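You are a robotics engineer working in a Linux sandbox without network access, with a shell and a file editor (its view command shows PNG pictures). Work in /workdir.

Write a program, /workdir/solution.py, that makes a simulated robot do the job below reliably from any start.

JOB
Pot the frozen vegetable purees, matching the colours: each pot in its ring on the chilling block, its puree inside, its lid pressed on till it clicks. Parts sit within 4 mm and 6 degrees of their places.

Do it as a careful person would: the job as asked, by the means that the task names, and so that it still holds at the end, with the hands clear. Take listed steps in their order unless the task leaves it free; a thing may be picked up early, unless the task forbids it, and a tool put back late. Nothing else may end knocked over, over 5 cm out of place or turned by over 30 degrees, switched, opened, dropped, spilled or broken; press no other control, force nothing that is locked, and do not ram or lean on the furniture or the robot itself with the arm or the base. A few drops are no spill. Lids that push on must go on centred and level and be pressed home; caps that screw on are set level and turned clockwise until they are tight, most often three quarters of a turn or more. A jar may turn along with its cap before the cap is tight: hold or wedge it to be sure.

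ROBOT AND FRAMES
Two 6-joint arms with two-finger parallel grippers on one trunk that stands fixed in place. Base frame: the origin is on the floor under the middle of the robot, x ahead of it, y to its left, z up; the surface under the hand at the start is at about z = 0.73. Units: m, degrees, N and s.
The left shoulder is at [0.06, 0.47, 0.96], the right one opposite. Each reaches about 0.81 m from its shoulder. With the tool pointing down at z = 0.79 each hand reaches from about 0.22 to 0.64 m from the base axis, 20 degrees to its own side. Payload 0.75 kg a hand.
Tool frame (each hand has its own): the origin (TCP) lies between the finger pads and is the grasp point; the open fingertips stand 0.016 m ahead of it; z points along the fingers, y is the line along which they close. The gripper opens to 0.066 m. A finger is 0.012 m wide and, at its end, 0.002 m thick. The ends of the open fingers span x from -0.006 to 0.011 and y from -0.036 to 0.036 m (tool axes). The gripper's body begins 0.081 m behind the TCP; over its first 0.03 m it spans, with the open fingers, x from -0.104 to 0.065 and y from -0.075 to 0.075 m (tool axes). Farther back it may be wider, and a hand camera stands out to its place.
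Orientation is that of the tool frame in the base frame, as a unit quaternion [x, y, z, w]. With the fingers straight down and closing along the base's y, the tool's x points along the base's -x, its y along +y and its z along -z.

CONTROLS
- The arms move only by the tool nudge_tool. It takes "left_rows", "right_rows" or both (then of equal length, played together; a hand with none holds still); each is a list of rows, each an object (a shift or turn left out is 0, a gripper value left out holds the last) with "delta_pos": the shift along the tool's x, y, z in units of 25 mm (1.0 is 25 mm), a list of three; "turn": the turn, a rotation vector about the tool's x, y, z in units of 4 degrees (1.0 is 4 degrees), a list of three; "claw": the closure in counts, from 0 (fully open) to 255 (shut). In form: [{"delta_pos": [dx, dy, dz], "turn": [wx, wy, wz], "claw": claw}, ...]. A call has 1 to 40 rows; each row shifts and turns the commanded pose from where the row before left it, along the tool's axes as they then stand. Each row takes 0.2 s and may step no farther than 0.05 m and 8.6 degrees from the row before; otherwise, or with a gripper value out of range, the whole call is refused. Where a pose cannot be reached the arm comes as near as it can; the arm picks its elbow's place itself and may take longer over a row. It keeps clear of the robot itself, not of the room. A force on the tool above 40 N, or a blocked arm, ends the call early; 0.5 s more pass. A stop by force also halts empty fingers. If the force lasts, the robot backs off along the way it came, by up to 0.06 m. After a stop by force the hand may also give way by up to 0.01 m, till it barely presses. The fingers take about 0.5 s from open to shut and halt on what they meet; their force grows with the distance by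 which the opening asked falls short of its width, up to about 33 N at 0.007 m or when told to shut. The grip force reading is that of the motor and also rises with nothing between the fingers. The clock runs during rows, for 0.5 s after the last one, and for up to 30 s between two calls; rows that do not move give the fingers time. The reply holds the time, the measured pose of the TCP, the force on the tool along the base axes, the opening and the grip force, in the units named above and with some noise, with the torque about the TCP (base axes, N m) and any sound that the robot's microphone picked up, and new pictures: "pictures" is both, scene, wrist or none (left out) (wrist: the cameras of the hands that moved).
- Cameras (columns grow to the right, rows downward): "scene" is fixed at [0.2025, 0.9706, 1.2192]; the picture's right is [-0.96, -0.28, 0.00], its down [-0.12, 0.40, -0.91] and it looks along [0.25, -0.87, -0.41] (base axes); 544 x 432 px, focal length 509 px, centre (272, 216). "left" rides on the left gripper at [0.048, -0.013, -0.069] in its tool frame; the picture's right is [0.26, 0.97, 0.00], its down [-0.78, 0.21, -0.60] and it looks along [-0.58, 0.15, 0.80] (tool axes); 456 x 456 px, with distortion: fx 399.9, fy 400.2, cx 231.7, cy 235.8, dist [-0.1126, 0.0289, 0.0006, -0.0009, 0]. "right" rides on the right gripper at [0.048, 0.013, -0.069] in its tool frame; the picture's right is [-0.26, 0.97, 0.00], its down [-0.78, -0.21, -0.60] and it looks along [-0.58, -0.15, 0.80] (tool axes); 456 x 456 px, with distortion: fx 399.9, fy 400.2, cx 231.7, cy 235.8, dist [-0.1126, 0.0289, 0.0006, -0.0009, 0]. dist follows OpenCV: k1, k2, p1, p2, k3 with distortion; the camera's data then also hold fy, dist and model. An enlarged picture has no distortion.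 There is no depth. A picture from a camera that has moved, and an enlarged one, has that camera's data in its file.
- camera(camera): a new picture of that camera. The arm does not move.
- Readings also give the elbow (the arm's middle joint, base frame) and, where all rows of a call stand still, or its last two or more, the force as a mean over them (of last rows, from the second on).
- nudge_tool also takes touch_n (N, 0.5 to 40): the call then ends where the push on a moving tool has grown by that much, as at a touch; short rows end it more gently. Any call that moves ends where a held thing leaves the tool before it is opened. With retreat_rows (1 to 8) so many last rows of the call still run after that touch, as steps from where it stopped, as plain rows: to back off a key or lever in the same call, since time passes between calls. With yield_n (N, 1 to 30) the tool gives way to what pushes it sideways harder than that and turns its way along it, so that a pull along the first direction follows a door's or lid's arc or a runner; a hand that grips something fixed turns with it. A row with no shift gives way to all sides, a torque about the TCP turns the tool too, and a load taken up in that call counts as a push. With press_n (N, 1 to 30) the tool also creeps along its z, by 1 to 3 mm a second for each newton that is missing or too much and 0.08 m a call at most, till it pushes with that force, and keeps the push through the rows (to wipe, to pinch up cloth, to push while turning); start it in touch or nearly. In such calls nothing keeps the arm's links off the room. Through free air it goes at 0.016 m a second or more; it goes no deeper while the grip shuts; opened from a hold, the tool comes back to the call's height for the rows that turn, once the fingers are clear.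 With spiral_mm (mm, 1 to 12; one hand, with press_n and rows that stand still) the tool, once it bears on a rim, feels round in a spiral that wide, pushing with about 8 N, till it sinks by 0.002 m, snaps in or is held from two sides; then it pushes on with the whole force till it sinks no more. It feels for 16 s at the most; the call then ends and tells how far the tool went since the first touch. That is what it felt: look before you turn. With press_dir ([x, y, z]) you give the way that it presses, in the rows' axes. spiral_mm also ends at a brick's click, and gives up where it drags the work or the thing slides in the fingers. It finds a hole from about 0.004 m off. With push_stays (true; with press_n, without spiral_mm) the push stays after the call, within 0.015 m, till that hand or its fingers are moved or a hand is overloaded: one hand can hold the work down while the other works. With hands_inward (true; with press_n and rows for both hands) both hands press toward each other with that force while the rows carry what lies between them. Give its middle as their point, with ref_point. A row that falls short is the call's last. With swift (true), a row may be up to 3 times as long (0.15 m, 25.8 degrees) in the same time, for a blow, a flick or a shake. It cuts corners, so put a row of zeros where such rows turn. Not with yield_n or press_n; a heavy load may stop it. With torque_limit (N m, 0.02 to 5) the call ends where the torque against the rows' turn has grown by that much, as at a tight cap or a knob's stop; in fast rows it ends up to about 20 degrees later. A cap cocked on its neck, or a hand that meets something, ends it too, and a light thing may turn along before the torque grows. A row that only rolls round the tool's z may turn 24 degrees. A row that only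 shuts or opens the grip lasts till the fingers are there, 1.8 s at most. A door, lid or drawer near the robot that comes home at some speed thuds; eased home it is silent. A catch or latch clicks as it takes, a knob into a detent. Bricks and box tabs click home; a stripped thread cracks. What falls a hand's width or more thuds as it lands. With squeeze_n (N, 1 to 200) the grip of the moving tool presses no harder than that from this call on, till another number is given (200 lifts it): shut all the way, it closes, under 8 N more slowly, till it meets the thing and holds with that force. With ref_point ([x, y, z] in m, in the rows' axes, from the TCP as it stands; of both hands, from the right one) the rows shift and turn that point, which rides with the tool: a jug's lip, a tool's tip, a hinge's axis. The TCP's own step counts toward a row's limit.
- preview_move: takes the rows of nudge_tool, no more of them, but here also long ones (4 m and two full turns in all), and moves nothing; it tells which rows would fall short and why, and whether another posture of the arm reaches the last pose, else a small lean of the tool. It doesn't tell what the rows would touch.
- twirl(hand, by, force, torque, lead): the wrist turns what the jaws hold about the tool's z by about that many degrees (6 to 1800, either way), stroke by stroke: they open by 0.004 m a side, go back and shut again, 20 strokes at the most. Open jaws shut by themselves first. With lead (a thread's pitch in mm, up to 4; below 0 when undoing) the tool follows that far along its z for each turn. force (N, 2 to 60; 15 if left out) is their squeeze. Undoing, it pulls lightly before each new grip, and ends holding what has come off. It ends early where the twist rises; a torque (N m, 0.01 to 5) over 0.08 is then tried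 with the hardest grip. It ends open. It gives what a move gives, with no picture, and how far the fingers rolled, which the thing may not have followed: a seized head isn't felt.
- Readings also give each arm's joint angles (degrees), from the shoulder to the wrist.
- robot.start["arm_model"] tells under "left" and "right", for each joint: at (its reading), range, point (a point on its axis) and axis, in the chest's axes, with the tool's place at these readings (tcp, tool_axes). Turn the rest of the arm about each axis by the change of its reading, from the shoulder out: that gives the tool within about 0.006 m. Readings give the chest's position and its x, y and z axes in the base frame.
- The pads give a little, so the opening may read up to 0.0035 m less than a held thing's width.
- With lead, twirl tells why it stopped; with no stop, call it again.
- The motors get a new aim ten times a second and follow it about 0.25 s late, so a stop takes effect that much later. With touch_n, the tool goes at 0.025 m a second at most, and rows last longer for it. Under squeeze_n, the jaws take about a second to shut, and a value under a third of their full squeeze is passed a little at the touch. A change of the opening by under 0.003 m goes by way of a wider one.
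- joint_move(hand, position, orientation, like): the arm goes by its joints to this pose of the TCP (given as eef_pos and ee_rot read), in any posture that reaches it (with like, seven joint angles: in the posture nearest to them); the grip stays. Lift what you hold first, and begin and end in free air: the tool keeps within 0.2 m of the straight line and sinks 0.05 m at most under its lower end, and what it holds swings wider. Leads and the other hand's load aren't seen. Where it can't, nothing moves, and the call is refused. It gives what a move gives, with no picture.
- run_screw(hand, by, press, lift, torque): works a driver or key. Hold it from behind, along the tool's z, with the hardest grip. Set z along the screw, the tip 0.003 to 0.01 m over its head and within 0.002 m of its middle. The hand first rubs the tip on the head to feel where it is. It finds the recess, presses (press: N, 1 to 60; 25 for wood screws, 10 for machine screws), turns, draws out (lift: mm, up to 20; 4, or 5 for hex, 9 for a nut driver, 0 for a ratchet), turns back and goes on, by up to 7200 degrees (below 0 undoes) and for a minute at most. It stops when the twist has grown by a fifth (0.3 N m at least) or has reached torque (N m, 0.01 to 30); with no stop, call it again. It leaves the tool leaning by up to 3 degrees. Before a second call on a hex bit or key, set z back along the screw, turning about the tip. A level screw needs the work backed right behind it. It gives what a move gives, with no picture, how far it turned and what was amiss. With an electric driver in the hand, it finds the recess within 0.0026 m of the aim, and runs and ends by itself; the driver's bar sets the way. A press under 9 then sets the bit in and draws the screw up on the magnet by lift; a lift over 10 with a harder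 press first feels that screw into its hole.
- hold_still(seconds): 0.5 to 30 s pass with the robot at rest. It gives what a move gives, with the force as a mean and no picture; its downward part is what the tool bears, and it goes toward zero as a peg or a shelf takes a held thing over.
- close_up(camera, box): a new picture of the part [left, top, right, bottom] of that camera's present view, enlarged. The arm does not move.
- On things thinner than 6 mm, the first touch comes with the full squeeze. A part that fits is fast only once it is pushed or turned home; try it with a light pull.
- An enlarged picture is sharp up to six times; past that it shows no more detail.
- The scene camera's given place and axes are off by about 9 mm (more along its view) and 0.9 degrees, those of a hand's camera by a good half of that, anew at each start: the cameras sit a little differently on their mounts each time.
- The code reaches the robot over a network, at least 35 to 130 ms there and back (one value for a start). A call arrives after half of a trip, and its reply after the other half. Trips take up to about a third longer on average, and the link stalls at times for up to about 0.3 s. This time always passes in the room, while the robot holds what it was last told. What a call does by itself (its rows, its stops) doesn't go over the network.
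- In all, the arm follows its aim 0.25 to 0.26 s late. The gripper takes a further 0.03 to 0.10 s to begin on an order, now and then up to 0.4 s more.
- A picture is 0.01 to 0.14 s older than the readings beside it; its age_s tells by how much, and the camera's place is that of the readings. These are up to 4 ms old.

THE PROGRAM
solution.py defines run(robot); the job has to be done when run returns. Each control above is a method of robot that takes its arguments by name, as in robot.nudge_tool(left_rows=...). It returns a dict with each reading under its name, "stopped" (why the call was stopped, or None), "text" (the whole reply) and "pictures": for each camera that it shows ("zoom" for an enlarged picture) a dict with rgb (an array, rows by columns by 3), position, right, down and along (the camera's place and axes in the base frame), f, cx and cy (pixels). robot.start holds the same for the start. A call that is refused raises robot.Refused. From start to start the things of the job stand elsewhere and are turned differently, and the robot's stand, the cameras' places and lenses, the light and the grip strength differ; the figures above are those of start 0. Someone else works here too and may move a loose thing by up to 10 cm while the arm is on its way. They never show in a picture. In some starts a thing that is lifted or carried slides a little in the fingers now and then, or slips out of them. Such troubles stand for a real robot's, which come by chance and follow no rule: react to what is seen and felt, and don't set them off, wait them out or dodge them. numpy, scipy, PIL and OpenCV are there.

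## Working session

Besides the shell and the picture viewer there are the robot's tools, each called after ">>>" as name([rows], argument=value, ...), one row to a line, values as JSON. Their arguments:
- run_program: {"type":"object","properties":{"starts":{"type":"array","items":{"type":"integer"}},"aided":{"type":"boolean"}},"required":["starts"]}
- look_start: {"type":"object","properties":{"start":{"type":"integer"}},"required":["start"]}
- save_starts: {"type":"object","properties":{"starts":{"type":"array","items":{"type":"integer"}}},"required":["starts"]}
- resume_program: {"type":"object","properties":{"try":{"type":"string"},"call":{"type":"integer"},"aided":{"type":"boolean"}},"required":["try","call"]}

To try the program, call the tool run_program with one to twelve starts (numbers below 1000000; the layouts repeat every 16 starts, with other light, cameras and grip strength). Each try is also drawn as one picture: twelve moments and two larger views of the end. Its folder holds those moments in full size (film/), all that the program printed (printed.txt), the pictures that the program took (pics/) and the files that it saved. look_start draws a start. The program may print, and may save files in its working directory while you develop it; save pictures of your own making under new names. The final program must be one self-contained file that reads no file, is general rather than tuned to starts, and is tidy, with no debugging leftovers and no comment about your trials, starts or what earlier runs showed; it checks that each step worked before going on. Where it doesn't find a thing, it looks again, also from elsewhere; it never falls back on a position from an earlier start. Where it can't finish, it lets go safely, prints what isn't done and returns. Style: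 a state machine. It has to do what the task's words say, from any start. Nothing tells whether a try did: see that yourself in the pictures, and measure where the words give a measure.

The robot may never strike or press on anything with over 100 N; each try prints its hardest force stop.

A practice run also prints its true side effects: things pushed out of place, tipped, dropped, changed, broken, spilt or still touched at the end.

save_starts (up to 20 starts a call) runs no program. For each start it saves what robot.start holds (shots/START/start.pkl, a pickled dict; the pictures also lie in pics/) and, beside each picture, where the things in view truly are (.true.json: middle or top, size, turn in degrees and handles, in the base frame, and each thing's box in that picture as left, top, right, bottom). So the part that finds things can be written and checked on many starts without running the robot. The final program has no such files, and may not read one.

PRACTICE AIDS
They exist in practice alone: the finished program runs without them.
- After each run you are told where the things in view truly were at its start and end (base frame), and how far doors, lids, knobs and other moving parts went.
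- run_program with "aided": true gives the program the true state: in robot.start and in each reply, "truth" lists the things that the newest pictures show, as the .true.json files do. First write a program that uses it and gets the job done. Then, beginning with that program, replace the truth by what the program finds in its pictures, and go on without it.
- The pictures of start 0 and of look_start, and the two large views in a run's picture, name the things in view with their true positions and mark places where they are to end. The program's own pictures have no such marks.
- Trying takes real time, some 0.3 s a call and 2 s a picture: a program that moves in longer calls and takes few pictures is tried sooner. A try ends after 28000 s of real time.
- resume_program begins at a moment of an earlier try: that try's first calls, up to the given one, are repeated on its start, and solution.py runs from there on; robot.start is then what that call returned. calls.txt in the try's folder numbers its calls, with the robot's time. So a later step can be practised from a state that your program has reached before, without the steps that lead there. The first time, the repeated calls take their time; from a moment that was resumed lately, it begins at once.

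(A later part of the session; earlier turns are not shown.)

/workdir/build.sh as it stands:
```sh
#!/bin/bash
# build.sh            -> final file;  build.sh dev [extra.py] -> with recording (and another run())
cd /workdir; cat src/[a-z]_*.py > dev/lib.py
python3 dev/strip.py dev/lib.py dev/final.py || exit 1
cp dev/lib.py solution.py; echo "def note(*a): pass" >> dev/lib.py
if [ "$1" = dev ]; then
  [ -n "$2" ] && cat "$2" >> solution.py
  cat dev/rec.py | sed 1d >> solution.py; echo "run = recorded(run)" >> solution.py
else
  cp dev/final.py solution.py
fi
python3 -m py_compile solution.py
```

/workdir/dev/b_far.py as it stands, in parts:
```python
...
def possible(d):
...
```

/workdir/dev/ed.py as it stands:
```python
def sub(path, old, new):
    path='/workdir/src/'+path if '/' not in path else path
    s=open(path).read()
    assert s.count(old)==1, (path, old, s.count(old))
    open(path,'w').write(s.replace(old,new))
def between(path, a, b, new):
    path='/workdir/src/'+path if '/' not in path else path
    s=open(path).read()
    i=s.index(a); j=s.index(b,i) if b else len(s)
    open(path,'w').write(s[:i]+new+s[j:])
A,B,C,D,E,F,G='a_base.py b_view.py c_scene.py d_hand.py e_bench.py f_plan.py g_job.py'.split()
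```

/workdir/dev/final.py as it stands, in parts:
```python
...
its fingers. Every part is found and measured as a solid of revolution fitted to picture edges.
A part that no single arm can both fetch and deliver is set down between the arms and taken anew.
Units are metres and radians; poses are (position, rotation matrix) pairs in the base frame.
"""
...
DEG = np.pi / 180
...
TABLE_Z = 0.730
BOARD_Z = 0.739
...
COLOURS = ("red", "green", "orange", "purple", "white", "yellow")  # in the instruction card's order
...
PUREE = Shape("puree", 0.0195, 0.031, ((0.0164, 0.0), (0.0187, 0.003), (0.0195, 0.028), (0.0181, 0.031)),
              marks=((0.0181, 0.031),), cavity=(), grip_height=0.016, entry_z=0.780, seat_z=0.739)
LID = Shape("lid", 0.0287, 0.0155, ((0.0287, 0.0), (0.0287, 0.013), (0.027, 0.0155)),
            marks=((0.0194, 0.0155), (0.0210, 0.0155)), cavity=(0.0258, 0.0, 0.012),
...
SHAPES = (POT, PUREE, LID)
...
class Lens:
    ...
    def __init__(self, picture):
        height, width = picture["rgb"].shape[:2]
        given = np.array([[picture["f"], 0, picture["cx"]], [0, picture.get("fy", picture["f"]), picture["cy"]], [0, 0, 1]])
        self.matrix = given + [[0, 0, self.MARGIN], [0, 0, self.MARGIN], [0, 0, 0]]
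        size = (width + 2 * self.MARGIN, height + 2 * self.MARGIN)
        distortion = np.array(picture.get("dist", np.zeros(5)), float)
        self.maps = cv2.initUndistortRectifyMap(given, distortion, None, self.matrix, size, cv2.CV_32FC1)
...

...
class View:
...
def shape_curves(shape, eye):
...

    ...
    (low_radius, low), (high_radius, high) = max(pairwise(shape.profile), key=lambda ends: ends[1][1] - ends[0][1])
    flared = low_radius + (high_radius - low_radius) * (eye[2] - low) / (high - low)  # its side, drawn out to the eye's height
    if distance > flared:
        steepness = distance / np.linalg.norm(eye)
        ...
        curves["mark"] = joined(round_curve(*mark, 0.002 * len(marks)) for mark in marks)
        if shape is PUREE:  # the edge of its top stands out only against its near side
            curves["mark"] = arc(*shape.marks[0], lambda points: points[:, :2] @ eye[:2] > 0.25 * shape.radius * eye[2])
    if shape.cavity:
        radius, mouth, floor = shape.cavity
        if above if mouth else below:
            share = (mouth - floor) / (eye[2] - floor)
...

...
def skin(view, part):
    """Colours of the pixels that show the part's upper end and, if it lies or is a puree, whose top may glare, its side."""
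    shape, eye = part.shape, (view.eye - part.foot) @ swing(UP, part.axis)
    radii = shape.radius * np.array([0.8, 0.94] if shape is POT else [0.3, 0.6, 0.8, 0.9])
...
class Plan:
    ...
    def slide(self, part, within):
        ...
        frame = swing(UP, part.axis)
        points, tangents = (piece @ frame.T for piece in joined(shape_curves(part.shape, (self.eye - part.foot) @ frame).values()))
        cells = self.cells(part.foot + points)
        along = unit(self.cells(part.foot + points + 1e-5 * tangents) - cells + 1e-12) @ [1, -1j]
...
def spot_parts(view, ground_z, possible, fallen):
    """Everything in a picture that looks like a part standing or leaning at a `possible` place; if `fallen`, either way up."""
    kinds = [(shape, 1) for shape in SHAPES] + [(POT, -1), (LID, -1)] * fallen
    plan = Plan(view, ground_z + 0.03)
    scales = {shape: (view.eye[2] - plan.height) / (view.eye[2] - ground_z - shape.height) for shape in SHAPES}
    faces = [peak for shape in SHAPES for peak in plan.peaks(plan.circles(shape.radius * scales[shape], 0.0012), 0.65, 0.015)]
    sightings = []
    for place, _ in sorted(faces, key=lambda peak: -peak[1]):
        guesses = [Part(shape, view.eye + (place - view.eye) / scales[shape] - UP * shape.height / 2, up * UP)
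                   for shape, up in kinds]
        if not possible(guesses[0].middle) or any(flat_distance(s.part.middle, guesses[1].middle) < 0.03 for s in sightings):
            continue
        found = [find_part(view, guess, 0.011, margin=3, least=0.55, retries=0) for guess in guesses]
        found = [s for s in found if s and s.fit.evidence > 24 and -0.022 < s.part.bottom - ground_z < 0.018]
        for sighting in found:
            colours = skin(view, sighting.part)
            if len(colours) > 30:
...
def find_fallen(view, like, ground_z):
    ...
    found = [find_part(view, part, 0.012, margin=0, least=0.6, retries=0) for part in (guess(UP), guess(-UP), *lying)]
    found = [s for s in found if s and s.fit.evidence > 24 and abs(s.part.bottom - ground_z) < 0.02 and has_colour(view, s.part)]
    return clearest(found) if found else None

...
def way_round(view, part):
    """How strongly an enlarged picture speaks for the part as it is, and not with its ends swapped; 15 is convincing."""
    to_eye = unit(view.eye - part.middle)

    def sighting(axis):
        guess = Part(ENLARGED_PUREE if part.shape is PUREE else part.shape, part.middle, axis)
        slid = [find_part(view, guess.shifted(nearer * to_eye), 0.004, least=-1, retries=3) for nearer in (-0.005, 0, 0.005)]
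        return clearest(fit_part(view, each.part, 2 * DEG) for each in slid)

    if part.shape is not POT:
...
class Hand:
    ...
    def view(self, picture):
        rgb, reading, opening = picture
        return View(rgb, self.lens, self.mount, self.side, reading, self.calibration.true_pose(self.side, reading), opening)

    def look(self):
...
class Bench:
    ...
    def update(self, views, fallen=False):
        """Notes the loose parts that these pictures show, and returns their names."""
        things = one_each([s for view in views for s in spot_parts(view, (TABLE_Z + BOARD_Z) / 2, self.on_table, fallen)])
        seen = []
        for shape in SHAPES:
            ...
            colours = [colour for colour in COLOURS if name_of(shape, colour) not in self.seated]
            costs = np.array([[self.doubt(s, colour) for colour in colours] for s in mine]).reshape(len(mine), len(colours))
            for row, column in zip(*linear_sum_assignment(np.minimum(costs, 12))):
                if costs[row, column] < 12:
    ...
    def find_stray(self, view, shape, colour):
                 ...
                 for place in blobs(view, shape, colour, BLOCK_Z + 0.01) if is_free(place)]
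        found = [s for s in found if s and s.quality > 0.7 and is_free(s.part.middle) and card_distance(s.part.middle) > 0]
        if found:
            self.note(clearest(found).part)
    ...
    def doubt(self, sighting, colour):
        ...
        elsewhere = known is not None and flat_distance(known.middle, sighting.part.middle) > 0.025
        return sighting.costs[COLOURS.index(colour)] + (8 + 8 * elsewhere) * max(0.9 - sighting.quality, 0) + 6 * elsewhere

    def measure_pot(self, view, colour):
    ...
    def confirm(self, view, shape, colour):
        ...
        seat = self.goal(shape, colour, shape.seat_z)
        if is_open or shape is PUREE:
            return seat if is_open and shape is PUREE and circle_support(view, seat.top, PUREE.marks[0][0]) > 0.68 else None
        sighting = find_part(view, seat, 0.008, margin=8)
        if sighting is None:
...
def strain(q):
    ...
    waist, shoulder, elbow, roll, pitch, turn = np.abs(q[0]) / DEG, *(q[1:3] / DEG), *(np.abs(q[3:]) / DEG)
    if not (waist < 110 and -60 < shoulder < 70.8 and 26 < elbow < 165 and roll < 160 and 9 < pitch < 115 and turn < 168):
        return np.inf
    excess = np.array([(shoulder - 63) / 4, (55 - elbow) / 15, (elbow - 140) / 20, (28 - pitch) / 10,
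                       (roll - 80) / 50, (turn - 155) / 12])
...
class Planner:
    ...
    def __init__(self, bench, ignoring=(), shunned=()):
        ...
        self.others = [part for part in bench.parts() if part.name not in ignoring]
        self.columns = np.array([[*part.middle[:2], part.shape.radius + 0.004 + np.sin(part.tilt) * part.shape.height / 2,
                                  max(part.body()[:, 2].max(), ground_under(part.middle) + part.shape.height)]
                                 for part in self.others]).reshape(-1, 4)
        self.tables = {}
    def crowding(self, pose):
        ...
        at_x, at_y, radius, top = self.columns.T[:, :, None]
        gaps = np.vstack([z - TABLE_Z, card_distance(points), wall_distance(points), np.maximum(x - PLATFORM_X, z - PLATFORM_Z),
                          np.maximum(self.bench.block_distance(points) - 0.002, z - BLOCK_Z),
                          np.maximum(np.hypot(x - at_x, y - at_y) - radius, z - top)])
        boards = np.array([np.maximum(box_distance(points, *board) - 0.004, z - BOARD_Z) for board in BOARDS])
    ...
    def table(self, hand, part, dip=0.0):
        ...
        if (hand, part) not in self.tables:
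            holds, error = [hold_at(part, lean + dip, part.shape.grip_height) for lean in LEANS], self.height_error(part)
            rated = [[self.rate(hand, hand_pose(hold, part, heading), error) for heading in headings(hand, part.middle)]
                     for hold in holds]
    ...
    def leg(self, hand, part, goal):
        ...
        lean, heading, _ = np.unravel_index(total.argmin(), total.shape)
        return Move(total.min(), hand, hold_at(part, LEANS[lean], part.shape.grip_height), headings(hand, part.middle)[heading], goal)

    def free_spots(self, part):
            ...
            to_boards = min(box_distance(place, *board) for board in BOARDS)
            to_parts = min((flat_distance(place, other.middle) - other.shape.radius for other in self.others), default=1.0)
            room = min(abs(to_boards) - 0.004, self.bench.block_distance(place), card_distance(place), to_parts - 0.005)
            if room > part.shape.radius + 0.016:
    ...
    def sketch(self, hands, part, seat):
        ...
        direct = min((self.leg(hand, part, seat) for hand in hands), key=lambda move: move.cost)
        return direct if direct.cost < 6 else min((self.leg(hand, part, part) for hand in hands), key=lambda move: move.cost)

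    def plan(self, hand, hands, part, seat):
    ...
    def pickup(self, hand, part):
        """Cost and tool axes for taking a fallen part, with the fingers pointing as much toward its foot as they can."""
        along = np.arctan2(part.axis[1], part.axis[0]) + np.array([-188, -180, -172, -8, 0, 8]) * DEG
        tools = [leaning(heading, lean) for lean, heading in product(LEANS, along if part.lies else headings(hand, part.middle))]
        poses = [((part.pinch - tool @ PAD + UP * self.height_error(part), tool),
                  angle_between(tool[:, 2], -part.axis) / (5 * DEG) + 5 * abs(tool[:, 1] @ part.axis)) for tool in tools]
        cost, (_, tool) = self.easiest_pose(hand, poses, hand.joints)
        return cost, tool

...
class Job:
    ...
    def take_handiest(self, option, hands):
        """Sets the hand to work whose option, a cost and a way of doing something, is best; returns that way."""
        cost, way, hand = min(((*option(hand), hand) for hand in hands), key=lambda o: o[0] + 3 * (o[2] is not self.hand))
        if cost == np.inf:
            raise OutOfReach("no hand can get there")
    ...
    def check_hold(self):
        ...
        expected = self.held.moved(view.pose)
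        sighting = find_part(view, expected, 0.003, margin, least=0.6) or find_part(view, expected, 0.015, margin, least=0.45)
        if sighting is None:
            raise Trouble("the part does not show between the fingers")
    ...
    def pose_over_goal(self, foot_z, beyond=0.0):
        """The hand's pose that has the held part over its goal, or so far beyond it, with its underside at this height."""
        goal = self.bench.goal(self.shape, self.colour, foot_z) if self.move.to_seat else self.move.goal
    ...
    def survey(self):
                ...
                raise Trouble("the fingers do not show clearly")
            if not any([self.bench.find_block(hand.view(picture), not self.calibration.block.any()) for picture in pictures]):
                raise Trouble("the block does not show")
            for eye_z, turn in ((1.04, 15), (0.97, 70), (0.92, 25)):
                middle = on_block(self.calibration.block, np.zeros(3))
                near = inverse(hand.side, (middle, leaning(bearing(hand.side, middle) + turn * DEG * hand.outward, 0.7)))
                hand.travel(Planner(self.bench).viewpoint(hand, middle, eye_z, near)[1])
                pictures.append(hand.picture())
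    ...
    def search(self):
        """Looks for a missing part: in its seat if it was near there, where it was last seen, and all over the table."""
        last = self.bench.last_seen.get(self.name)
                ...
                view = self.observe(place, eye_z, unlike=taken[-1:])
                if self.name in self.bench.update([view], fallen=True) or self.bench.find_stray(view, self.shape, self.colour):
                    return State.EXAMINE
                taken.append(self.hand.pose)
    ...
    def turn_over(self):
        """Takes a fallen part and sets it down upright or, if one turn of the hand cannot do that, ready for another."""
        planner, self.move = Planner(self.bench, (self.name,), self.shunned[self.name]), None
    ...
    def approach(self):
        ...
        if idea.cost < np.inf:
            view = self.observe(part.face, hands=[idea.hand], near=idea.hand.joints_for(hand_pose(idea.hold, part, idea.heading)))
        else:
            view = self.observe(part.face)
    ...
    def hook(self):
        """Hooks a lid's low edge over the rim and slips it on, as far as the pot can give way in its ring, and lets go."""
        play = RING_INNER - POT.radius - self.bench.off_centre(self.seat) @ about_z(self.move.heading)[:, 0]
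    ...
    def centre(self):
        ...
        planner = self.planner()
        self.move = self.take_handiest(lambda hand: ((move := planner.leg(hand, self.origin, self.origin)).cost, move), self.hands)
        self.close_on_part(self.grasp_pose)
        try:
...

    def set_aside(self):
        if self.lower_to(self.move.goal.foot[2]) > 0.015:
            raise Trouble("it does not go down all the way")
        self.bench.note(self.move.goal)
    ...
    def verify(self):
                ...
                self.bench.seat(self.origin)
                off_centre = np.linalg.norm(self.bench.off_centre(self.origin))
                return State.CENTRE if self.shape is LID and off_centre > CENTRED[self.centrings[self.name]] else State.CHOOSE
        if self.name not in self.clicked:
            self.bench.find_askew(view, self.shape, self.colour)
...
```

```bash
cd /workdir; cp -r src src034; cp dev/final.py /tmp/before.py; cd dev; python3 - <<'E'
from ed import *
sub(A,'''A part that no single arm can both fetch and deliver is set down between the arms and taken anew.
''','''A part that no single arm can both fetch and deliver is set down between the arms and taken anew;
one that has been moved or has slipped is looked for, and stood up again if it has fallen over.
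''')
sub(B,'''        given = np.array([[picture["f"], 0, picture["cx"]], [0, picture.get("fy", picture["f"]), picture["cy"]], [0, 0, 1]])
''','''        given = np.array([[picture["f"], 0, picture["cx"]],
                          [0, picture.get("fy", picture["f"]), picture["cy"]],
                          [0, 0, 1]])
''')
sub(C,'''    flared = low_radius + (high_radius - low_radius) * (eye[2] - low) / (high - low)  # its side, drawn out to the eye's height
''','''    flared = low_radius + (high_radius - low_radius) * (eye[2] - low) / (high - low)  # its radius at the eye's height
''')
sub(C,'''    """Colours of the pixels that show the part's upper end and, if it lies or is a puree, whose top may glare, its side."""
''','''    """Colours of the pixels that show the part's upper end, or its side if it lies; both for a puree, which glares."""
''')
sub(C,'''        points, tangents = (piece @ frame.T for piece in joined(shape_curves(part.shape, (self.eye - part.foot) @ frame).values()))
''','''        curves = shape_curves(part.shape, (self.eye - part.foot) @ frame)
        points, tangents = (piece @ frame.T for piece in joined(curves.values()))
''')
sub(C,'''    """Everything in a picture that looks like a part standing or leaning at a `possible` place; if `fallen`, either way up."""
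''','''    """All that looks like a part standing or leaning at a `possible` place; with `fallen`, either way up."""
''')
sub(C,'''    faces = [peak for shape in SHAPES for peak in plan.peaks(plan.circles(shape.radius * scales[shape], 0.0012), 0.65, 0.015)]
''','''    faces = [peak for shape in SHAPES
             for peak in plan.peaks(plan.circles(shape.radius * scales[shape], 0.0012), 0.65, 0.015)]
''')
sub(C,'''        if not possible(guesses[0].middle) or any(flat_distance(s.part.middle, guesses[1].middle) < 0.03 for s in sightings):
''','''        is_known = any(flat_distance(s.part.middle, guesses[1].middle) < 0.03 for s in sightings)
        if is_known or not possible(guesses[0].middle):
''')
sub(C,'''    found = [s for s in found if s and s.fit.evidence > 24 and abs(s.part.bottom - ground_z) < 0.02 and has_colour(view, s.part)]
''','''    found = [s for s in found
             if s and s.fit.evidence > 24 and abs(s.part.bottom - ground_z) < 0.02 and has_colour(view, s.part)]
''')
sub(C,'''    """How strongly an enlarged picture speaks for the part as it is, and not with its ends swapped; 15 is convincing."""
''','''    """How strongly an enlarged picture speaks against the part's ends being swapped; 15 is convincing."""
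''')
sub(C,'''        slid = [find_part(view, guess.shifted(nearer * to_eye), 0.004, least=-1, retries=3) for nearer in (-0.005, 0, 0.005)]
''','''        slid = [find_part(view, guess.shifted(nearer * to_eye), 0.004, least=-1, retries=3)
                for nearer in (-0.005, 0, 0.005)]
''')
sub(D,'''        return View(rgb, self.lens, self.mount, self.side, reading, self.calibration.true_pose(self.side, reading), opening)
''','''        pose = self.calibration.true_pose(self.side, reading)
        return View(rgb, self.lens, self.mount, self.side, reading, pose, opening)
''')
sub(E,'''        things = one_each([s for view in views for s in spot_parts(view, (TABLE_Z + BOARD_Z) / 2, self.on_table, fallen)])
''','''        ground_z = (TABLE_Z + BOARD_Z) / 2
        things = one_each([s for view in views for s in spot_parts(view, ground_z, self.on_table, fallen)])
''')
sub(E,'''            costs = np.array([[self.doubt(s, colour) for colour in colours] for s in mine]).reshape(len(mine), len(colours))
''','''            costs = np.reshape([self.doubt(s, colour) for s in mine for colour in colours], (len(mine), len(colours)))
''')
sub(E,'''        found = [s for s in found if s and s.quality > 0.7 and is_free(s.part.middle) and card_distance(s.part.middle) > 0]
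''','''        found = [s for s in found
                 if s and s.quality > 0.7 and is_free(s.part.middle) and card_distance(s.part.middle) > 0]
''')
sub(E,'''        return sighting.costs[COLOURS.index(colour)] + (8 + 8 * elsewhere) * max(0.9 - sighting.quality, 0) + 6 * elsewhere
''','''        faintness = max(0.9 - sighting.quality, 0)
        return sighting.costs[COLOURS.index(colour)] + (8 + 8 * elsewhere) * faintness + 6 * elsewhere
''')
sub(E,'''        if is_open or shape is PUREE:
            return seat if is_open and shape is PUREE and circle_support(view, seat.top, PUREE.marks[0][0]) > 0.68 else None
''','''        if shape is PUREE:
            return seat if is_open and circle_support(view, seat.top, PUREE.marks[0][0]) > 0.68 else None
        if is_open:
            return None
''')
sub(F,'''    if not (waist < 110 and -60 < shoulder < 70.8 and 26 < elbow < 165 and roll < 160 and 9 < pitch < 115 and turn < 168):
''','''    if not (waist < 110 and -60 < shoulder < 70.8 and 26 < elbow < 165
            and roll < 160 and 9 < pitch < 115 and turn < 168):
''')
sub(F,'''        self.columns = np.array([[*part.middle[:2], part.shape.radius + 0.004 + np.sin(part.tilt) * part.shape.height / 2,
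''','''        self.columns = np.array([[*part.middle[:2],
                                  part.shape.radius + 0.004 + np.sin(part.tilt) * part.shape.height / 2,
''')
sub(F,'''        gaps = np.vstack([z - TABLE_Z, card_distance(points), wall_distance(points), np.maximum(x - PLATFORM_X, z - PLATFORM_Z),
''','''        gaps = np.vstack([z - TABLE_Z, card_distance(points), wall_distance(points),
                          np.maximum(x - PLATFORM_X, z - PLATFORM_Z),
''')
sub(F,'''            holds, error = [hold_at(part, lean + dip, part.shape.grip_height) for lean in LEANS], self.height_error(part)
''','''            holds = [hold_at(part, lean + dip, part.shape.grip_height) for lean in LEANS]
            error = self.height_error(part)
''')
sub(F,'''        return Move(total.min(), hand, hold_at(part, LEANS[lean], part.shape.grip_height), headings(hand, part.middle)[heading], goal)
''','''        hold = hold_at(part, LEANS[lean], part.shape.grip_height)
        return Move(total.min(), hand, hold, headings(hand, part.middle)[heading], goal)
''')
sub(F,'''            to_parts = min((flat_distance(place, other.middle) - other.shape.radius for other in self.others), default=1.0)
''','''            to_parts = min([1.0, *(flat_distance(place, other.middle) - other.shape.radius for other in self.others)])
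''')
sub(F,'''        return direct if direct.cost < 6 else min((self.leg(hand, part, part) for hand in hands), key=lambda move: move.cost)
''','''        if direct.cost < 6:
            return direct
        return min((self.leg(hand, part, part) for hand in hands), key=lambda move: move.cost)
''')
sub(F,'''"""Cost and tool axes for taking a fallen part, with the fingers pointing as much toward its foot as they can."""''',
 '''"""Cost and tool axes for taking a fallen part, the fingers pointing as much toward its foot as they can."""''')
sub(F,'''        tools = [leaning(heading, lean) for lean, heading in product(LEANS, along if part.lies else headings(hand, part.middle))]
''','''        options = along if part.lies else headings(hand, part.middle)
        tools = [leaning(heading, lean) for lean, heading in product(LEANS, options)]
''')
sub(F,'''                  angle_between(tool[:, 2], -part.axis) / (5 * DEG) + 5 * abs(tool[:, 1] @ part.axis)) for tool in tools]
''','''                  angle_between(tool[:, 2], -part.axis) / (5 * DEG) + 5 * abs(tool[:, 1] @ part.axis))
                 for tool in tools]
''')
sub(G,'''        cost, way, hand = min(((*option(hand), hand) for hand in hands), key=lambda o: o[0] + 3 * (o[2] is not self.hand))
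''','''        offers = [(*option(hand), hand) for hand in hands]
        cost, way, hand = min(offers, key=lambda offer: offer[0] + 3 * (offer[2] is not self.hand))
''')
sub(G,'''        sighting = find_part(view, expected, 0.003, margin, least=0.6) or find_part(view, expected, 0.015, margin, least=0.45)
''','''        sighting = (find_part(view, expected, 0.003, margin, least=0.6)
                    or find_part(view, expected, 0.015, margin, least=0.45))
''')
sub(G,'''"""The hand's pose that has the held part over its goal, or so far beyond it, with its underside at this height."""''',
 '''"""The hand's pose that has the held part's underside at this height over its goal, or so far beyond it."""''')
sub(G,'''            if not any([self.bench.find_block(hand.view(picture), not self.calibration.block.any()) for picture in pictures]):
''','''            found = [self.bench.find_block(hand.view(picture), anew=not self.calibration.block.any())
                     for picture in pictures]
            if not any(found):
''')
sub(G,'''                near = inverse(hand.side, (middle, leaning(bearing(hand.side, middle) + turn * DEG * hand.outward, 0.7)))
''','''                heading = bearing(hand.side, middle) + turn * DEG * hand.outward
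                near = inverse(hand.side, (middle, leaning(heading, 0.7)))
''')
sub(G,'''"""Looks for a missing part: in its seat if it was near there, where it was last seen, and all over the table."""''',
 '''"""Looks for a missing part: in its seat if it was near there, where it was last seen, and everywhere."""''')
sub(G,'''                if self.name in self.bench.update([view], fallen=True) or self.bench.find_stray(view, self.shape, self.colour):
''','''                seen = self.bench.update([view], fallen=True)
                if self.name in seen or self.bench.find_stray(view, self.shape, self.colour):
''')
sub(G,'''"""Takes a fallen part and sets it down upright or, if one turn of the hand cannot do that, ready for another."""''',
 '''"""Takes a fallen part and sets it down upright or, if one turn cannot do that, ready for another."""''')
sub(G,'''            view = self.observe(part.face, hands=[idea.hand], near=idea.hand.joints_for(hand_pose(idea.hold, part, idea.heading)))
''','''            near = idea.hand.joints_for(hand_pose(idea.hold, part, idea.heading))
            view = self.observe(part.face, hands=[idea.hand], near=near)
''')
sub(G,'''"""Hooks a lid's low edge over the rim and slips it on, as far as the pot can give way in its ring, and lets go."""''',
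 '''"""Hooks a lid's low edge over the rim, slips it on as far as the pot can give way in its ring, and lets go."""''')
sub(G,'''        self.move = self.take_handiest(lambda hand: ((move := planner.leg(hand, self.origin, self.origin)).cost, move), self.hands)
''','''        moves = {hand: planner.leg(hand, self.origin, self.origin) for hand in self.hands}
        self.move = self.take_handiest(lambda hand: (moves[hand].cost, moves[hand]), self.hands)
''')
sub(G,'''                off_centre = np.linalg.norm(self.bench.off_centre(self.origin))
                return State.CENTRE if self.shape is LID and off_centre > CENTRED[self.centrings[self.name]] else State.CHOOSE
''','''                is_centred = np.linalg.norm(self.bench.off_centre(self.origin)) <= CENTRED[self.centrings[self.name]]
                return State.CHOOSE if is_centred or self.shape is not LID else State.CENTRE
''')
sub(G,'''    def set_aside(self):
''','''    def set_aside(self):
        """Stands the part on a free spot, from where it is taken anew."""
''')
E
cd ..; ./build.sh; python3 dev/check.py dev/final.py; awk 'length>120{print NR": "$0}' solution.py; grep -n -i -E 'trial|start [0-9]|run [0-9]|debug|todo|truth|open\(' solution.py
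cat > dev/t_same.py <<'E'
"""replays one log into two sources and compares what they ask of the robot"""
from replay import *
import hashlib
log=load_log(f'/workdir/runs/{sys.argv[2]}/log.pkl');m=load(sys.argv[1]);asked=[]
class R(Replay):
    def __getattr__(s,name):
        g=Replay.__getattr__(s,name)
        def f(**k): asked.append(repr((name,k)));return g(**k)
        return f
try: m.Job(R(log)).run()
except End as e: print(e)
print(len(asked),hashlib.md5(''.join(asked).encode()).hexdigest())
E
cd dev; (timeout 500 python3 t_same.py /tmp/before.py 033_start88 > /tmp/a.txt 2>&1 & timeout 500 python3 t_same.py final.py 033_start88 > /tmp/b.txt 2>&1; wait); cat /tmp/a.txt /tmp/b.txt
```

```text
undefined set()
unused ['survey', 'choose', 'search', 'examine', 'turn_over', 'approach', 'grasp', 'carry', 'aim', 'insert', 'hook', 'press', 'set_aside', 'verify', 'recover', 'inspect']
unknown attrs {'camera', 'Refused', 'nudge_tool', 'joint_move'}
227:    """Running estimate of where the block stands and of how both arms' readings differ from the truth.
421:    def pixels_at(view, trial, points):
422:        turn, shift = placement(view, trial)
494:        trial = lens.pixels(((points - given[0]) @ given[1])[None] - shifts[:, None])
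495:        outside, inside = trial + 4 * outward, trial - 4 * outward
All six pots are filled and their lids have clicked.
652 fb2ab625bd9e49b2b4d63f73896c795c
All six pots are filled and their lids have clicked.
652 fb2ab625bd9e49b2b4d63f73896c795c
```

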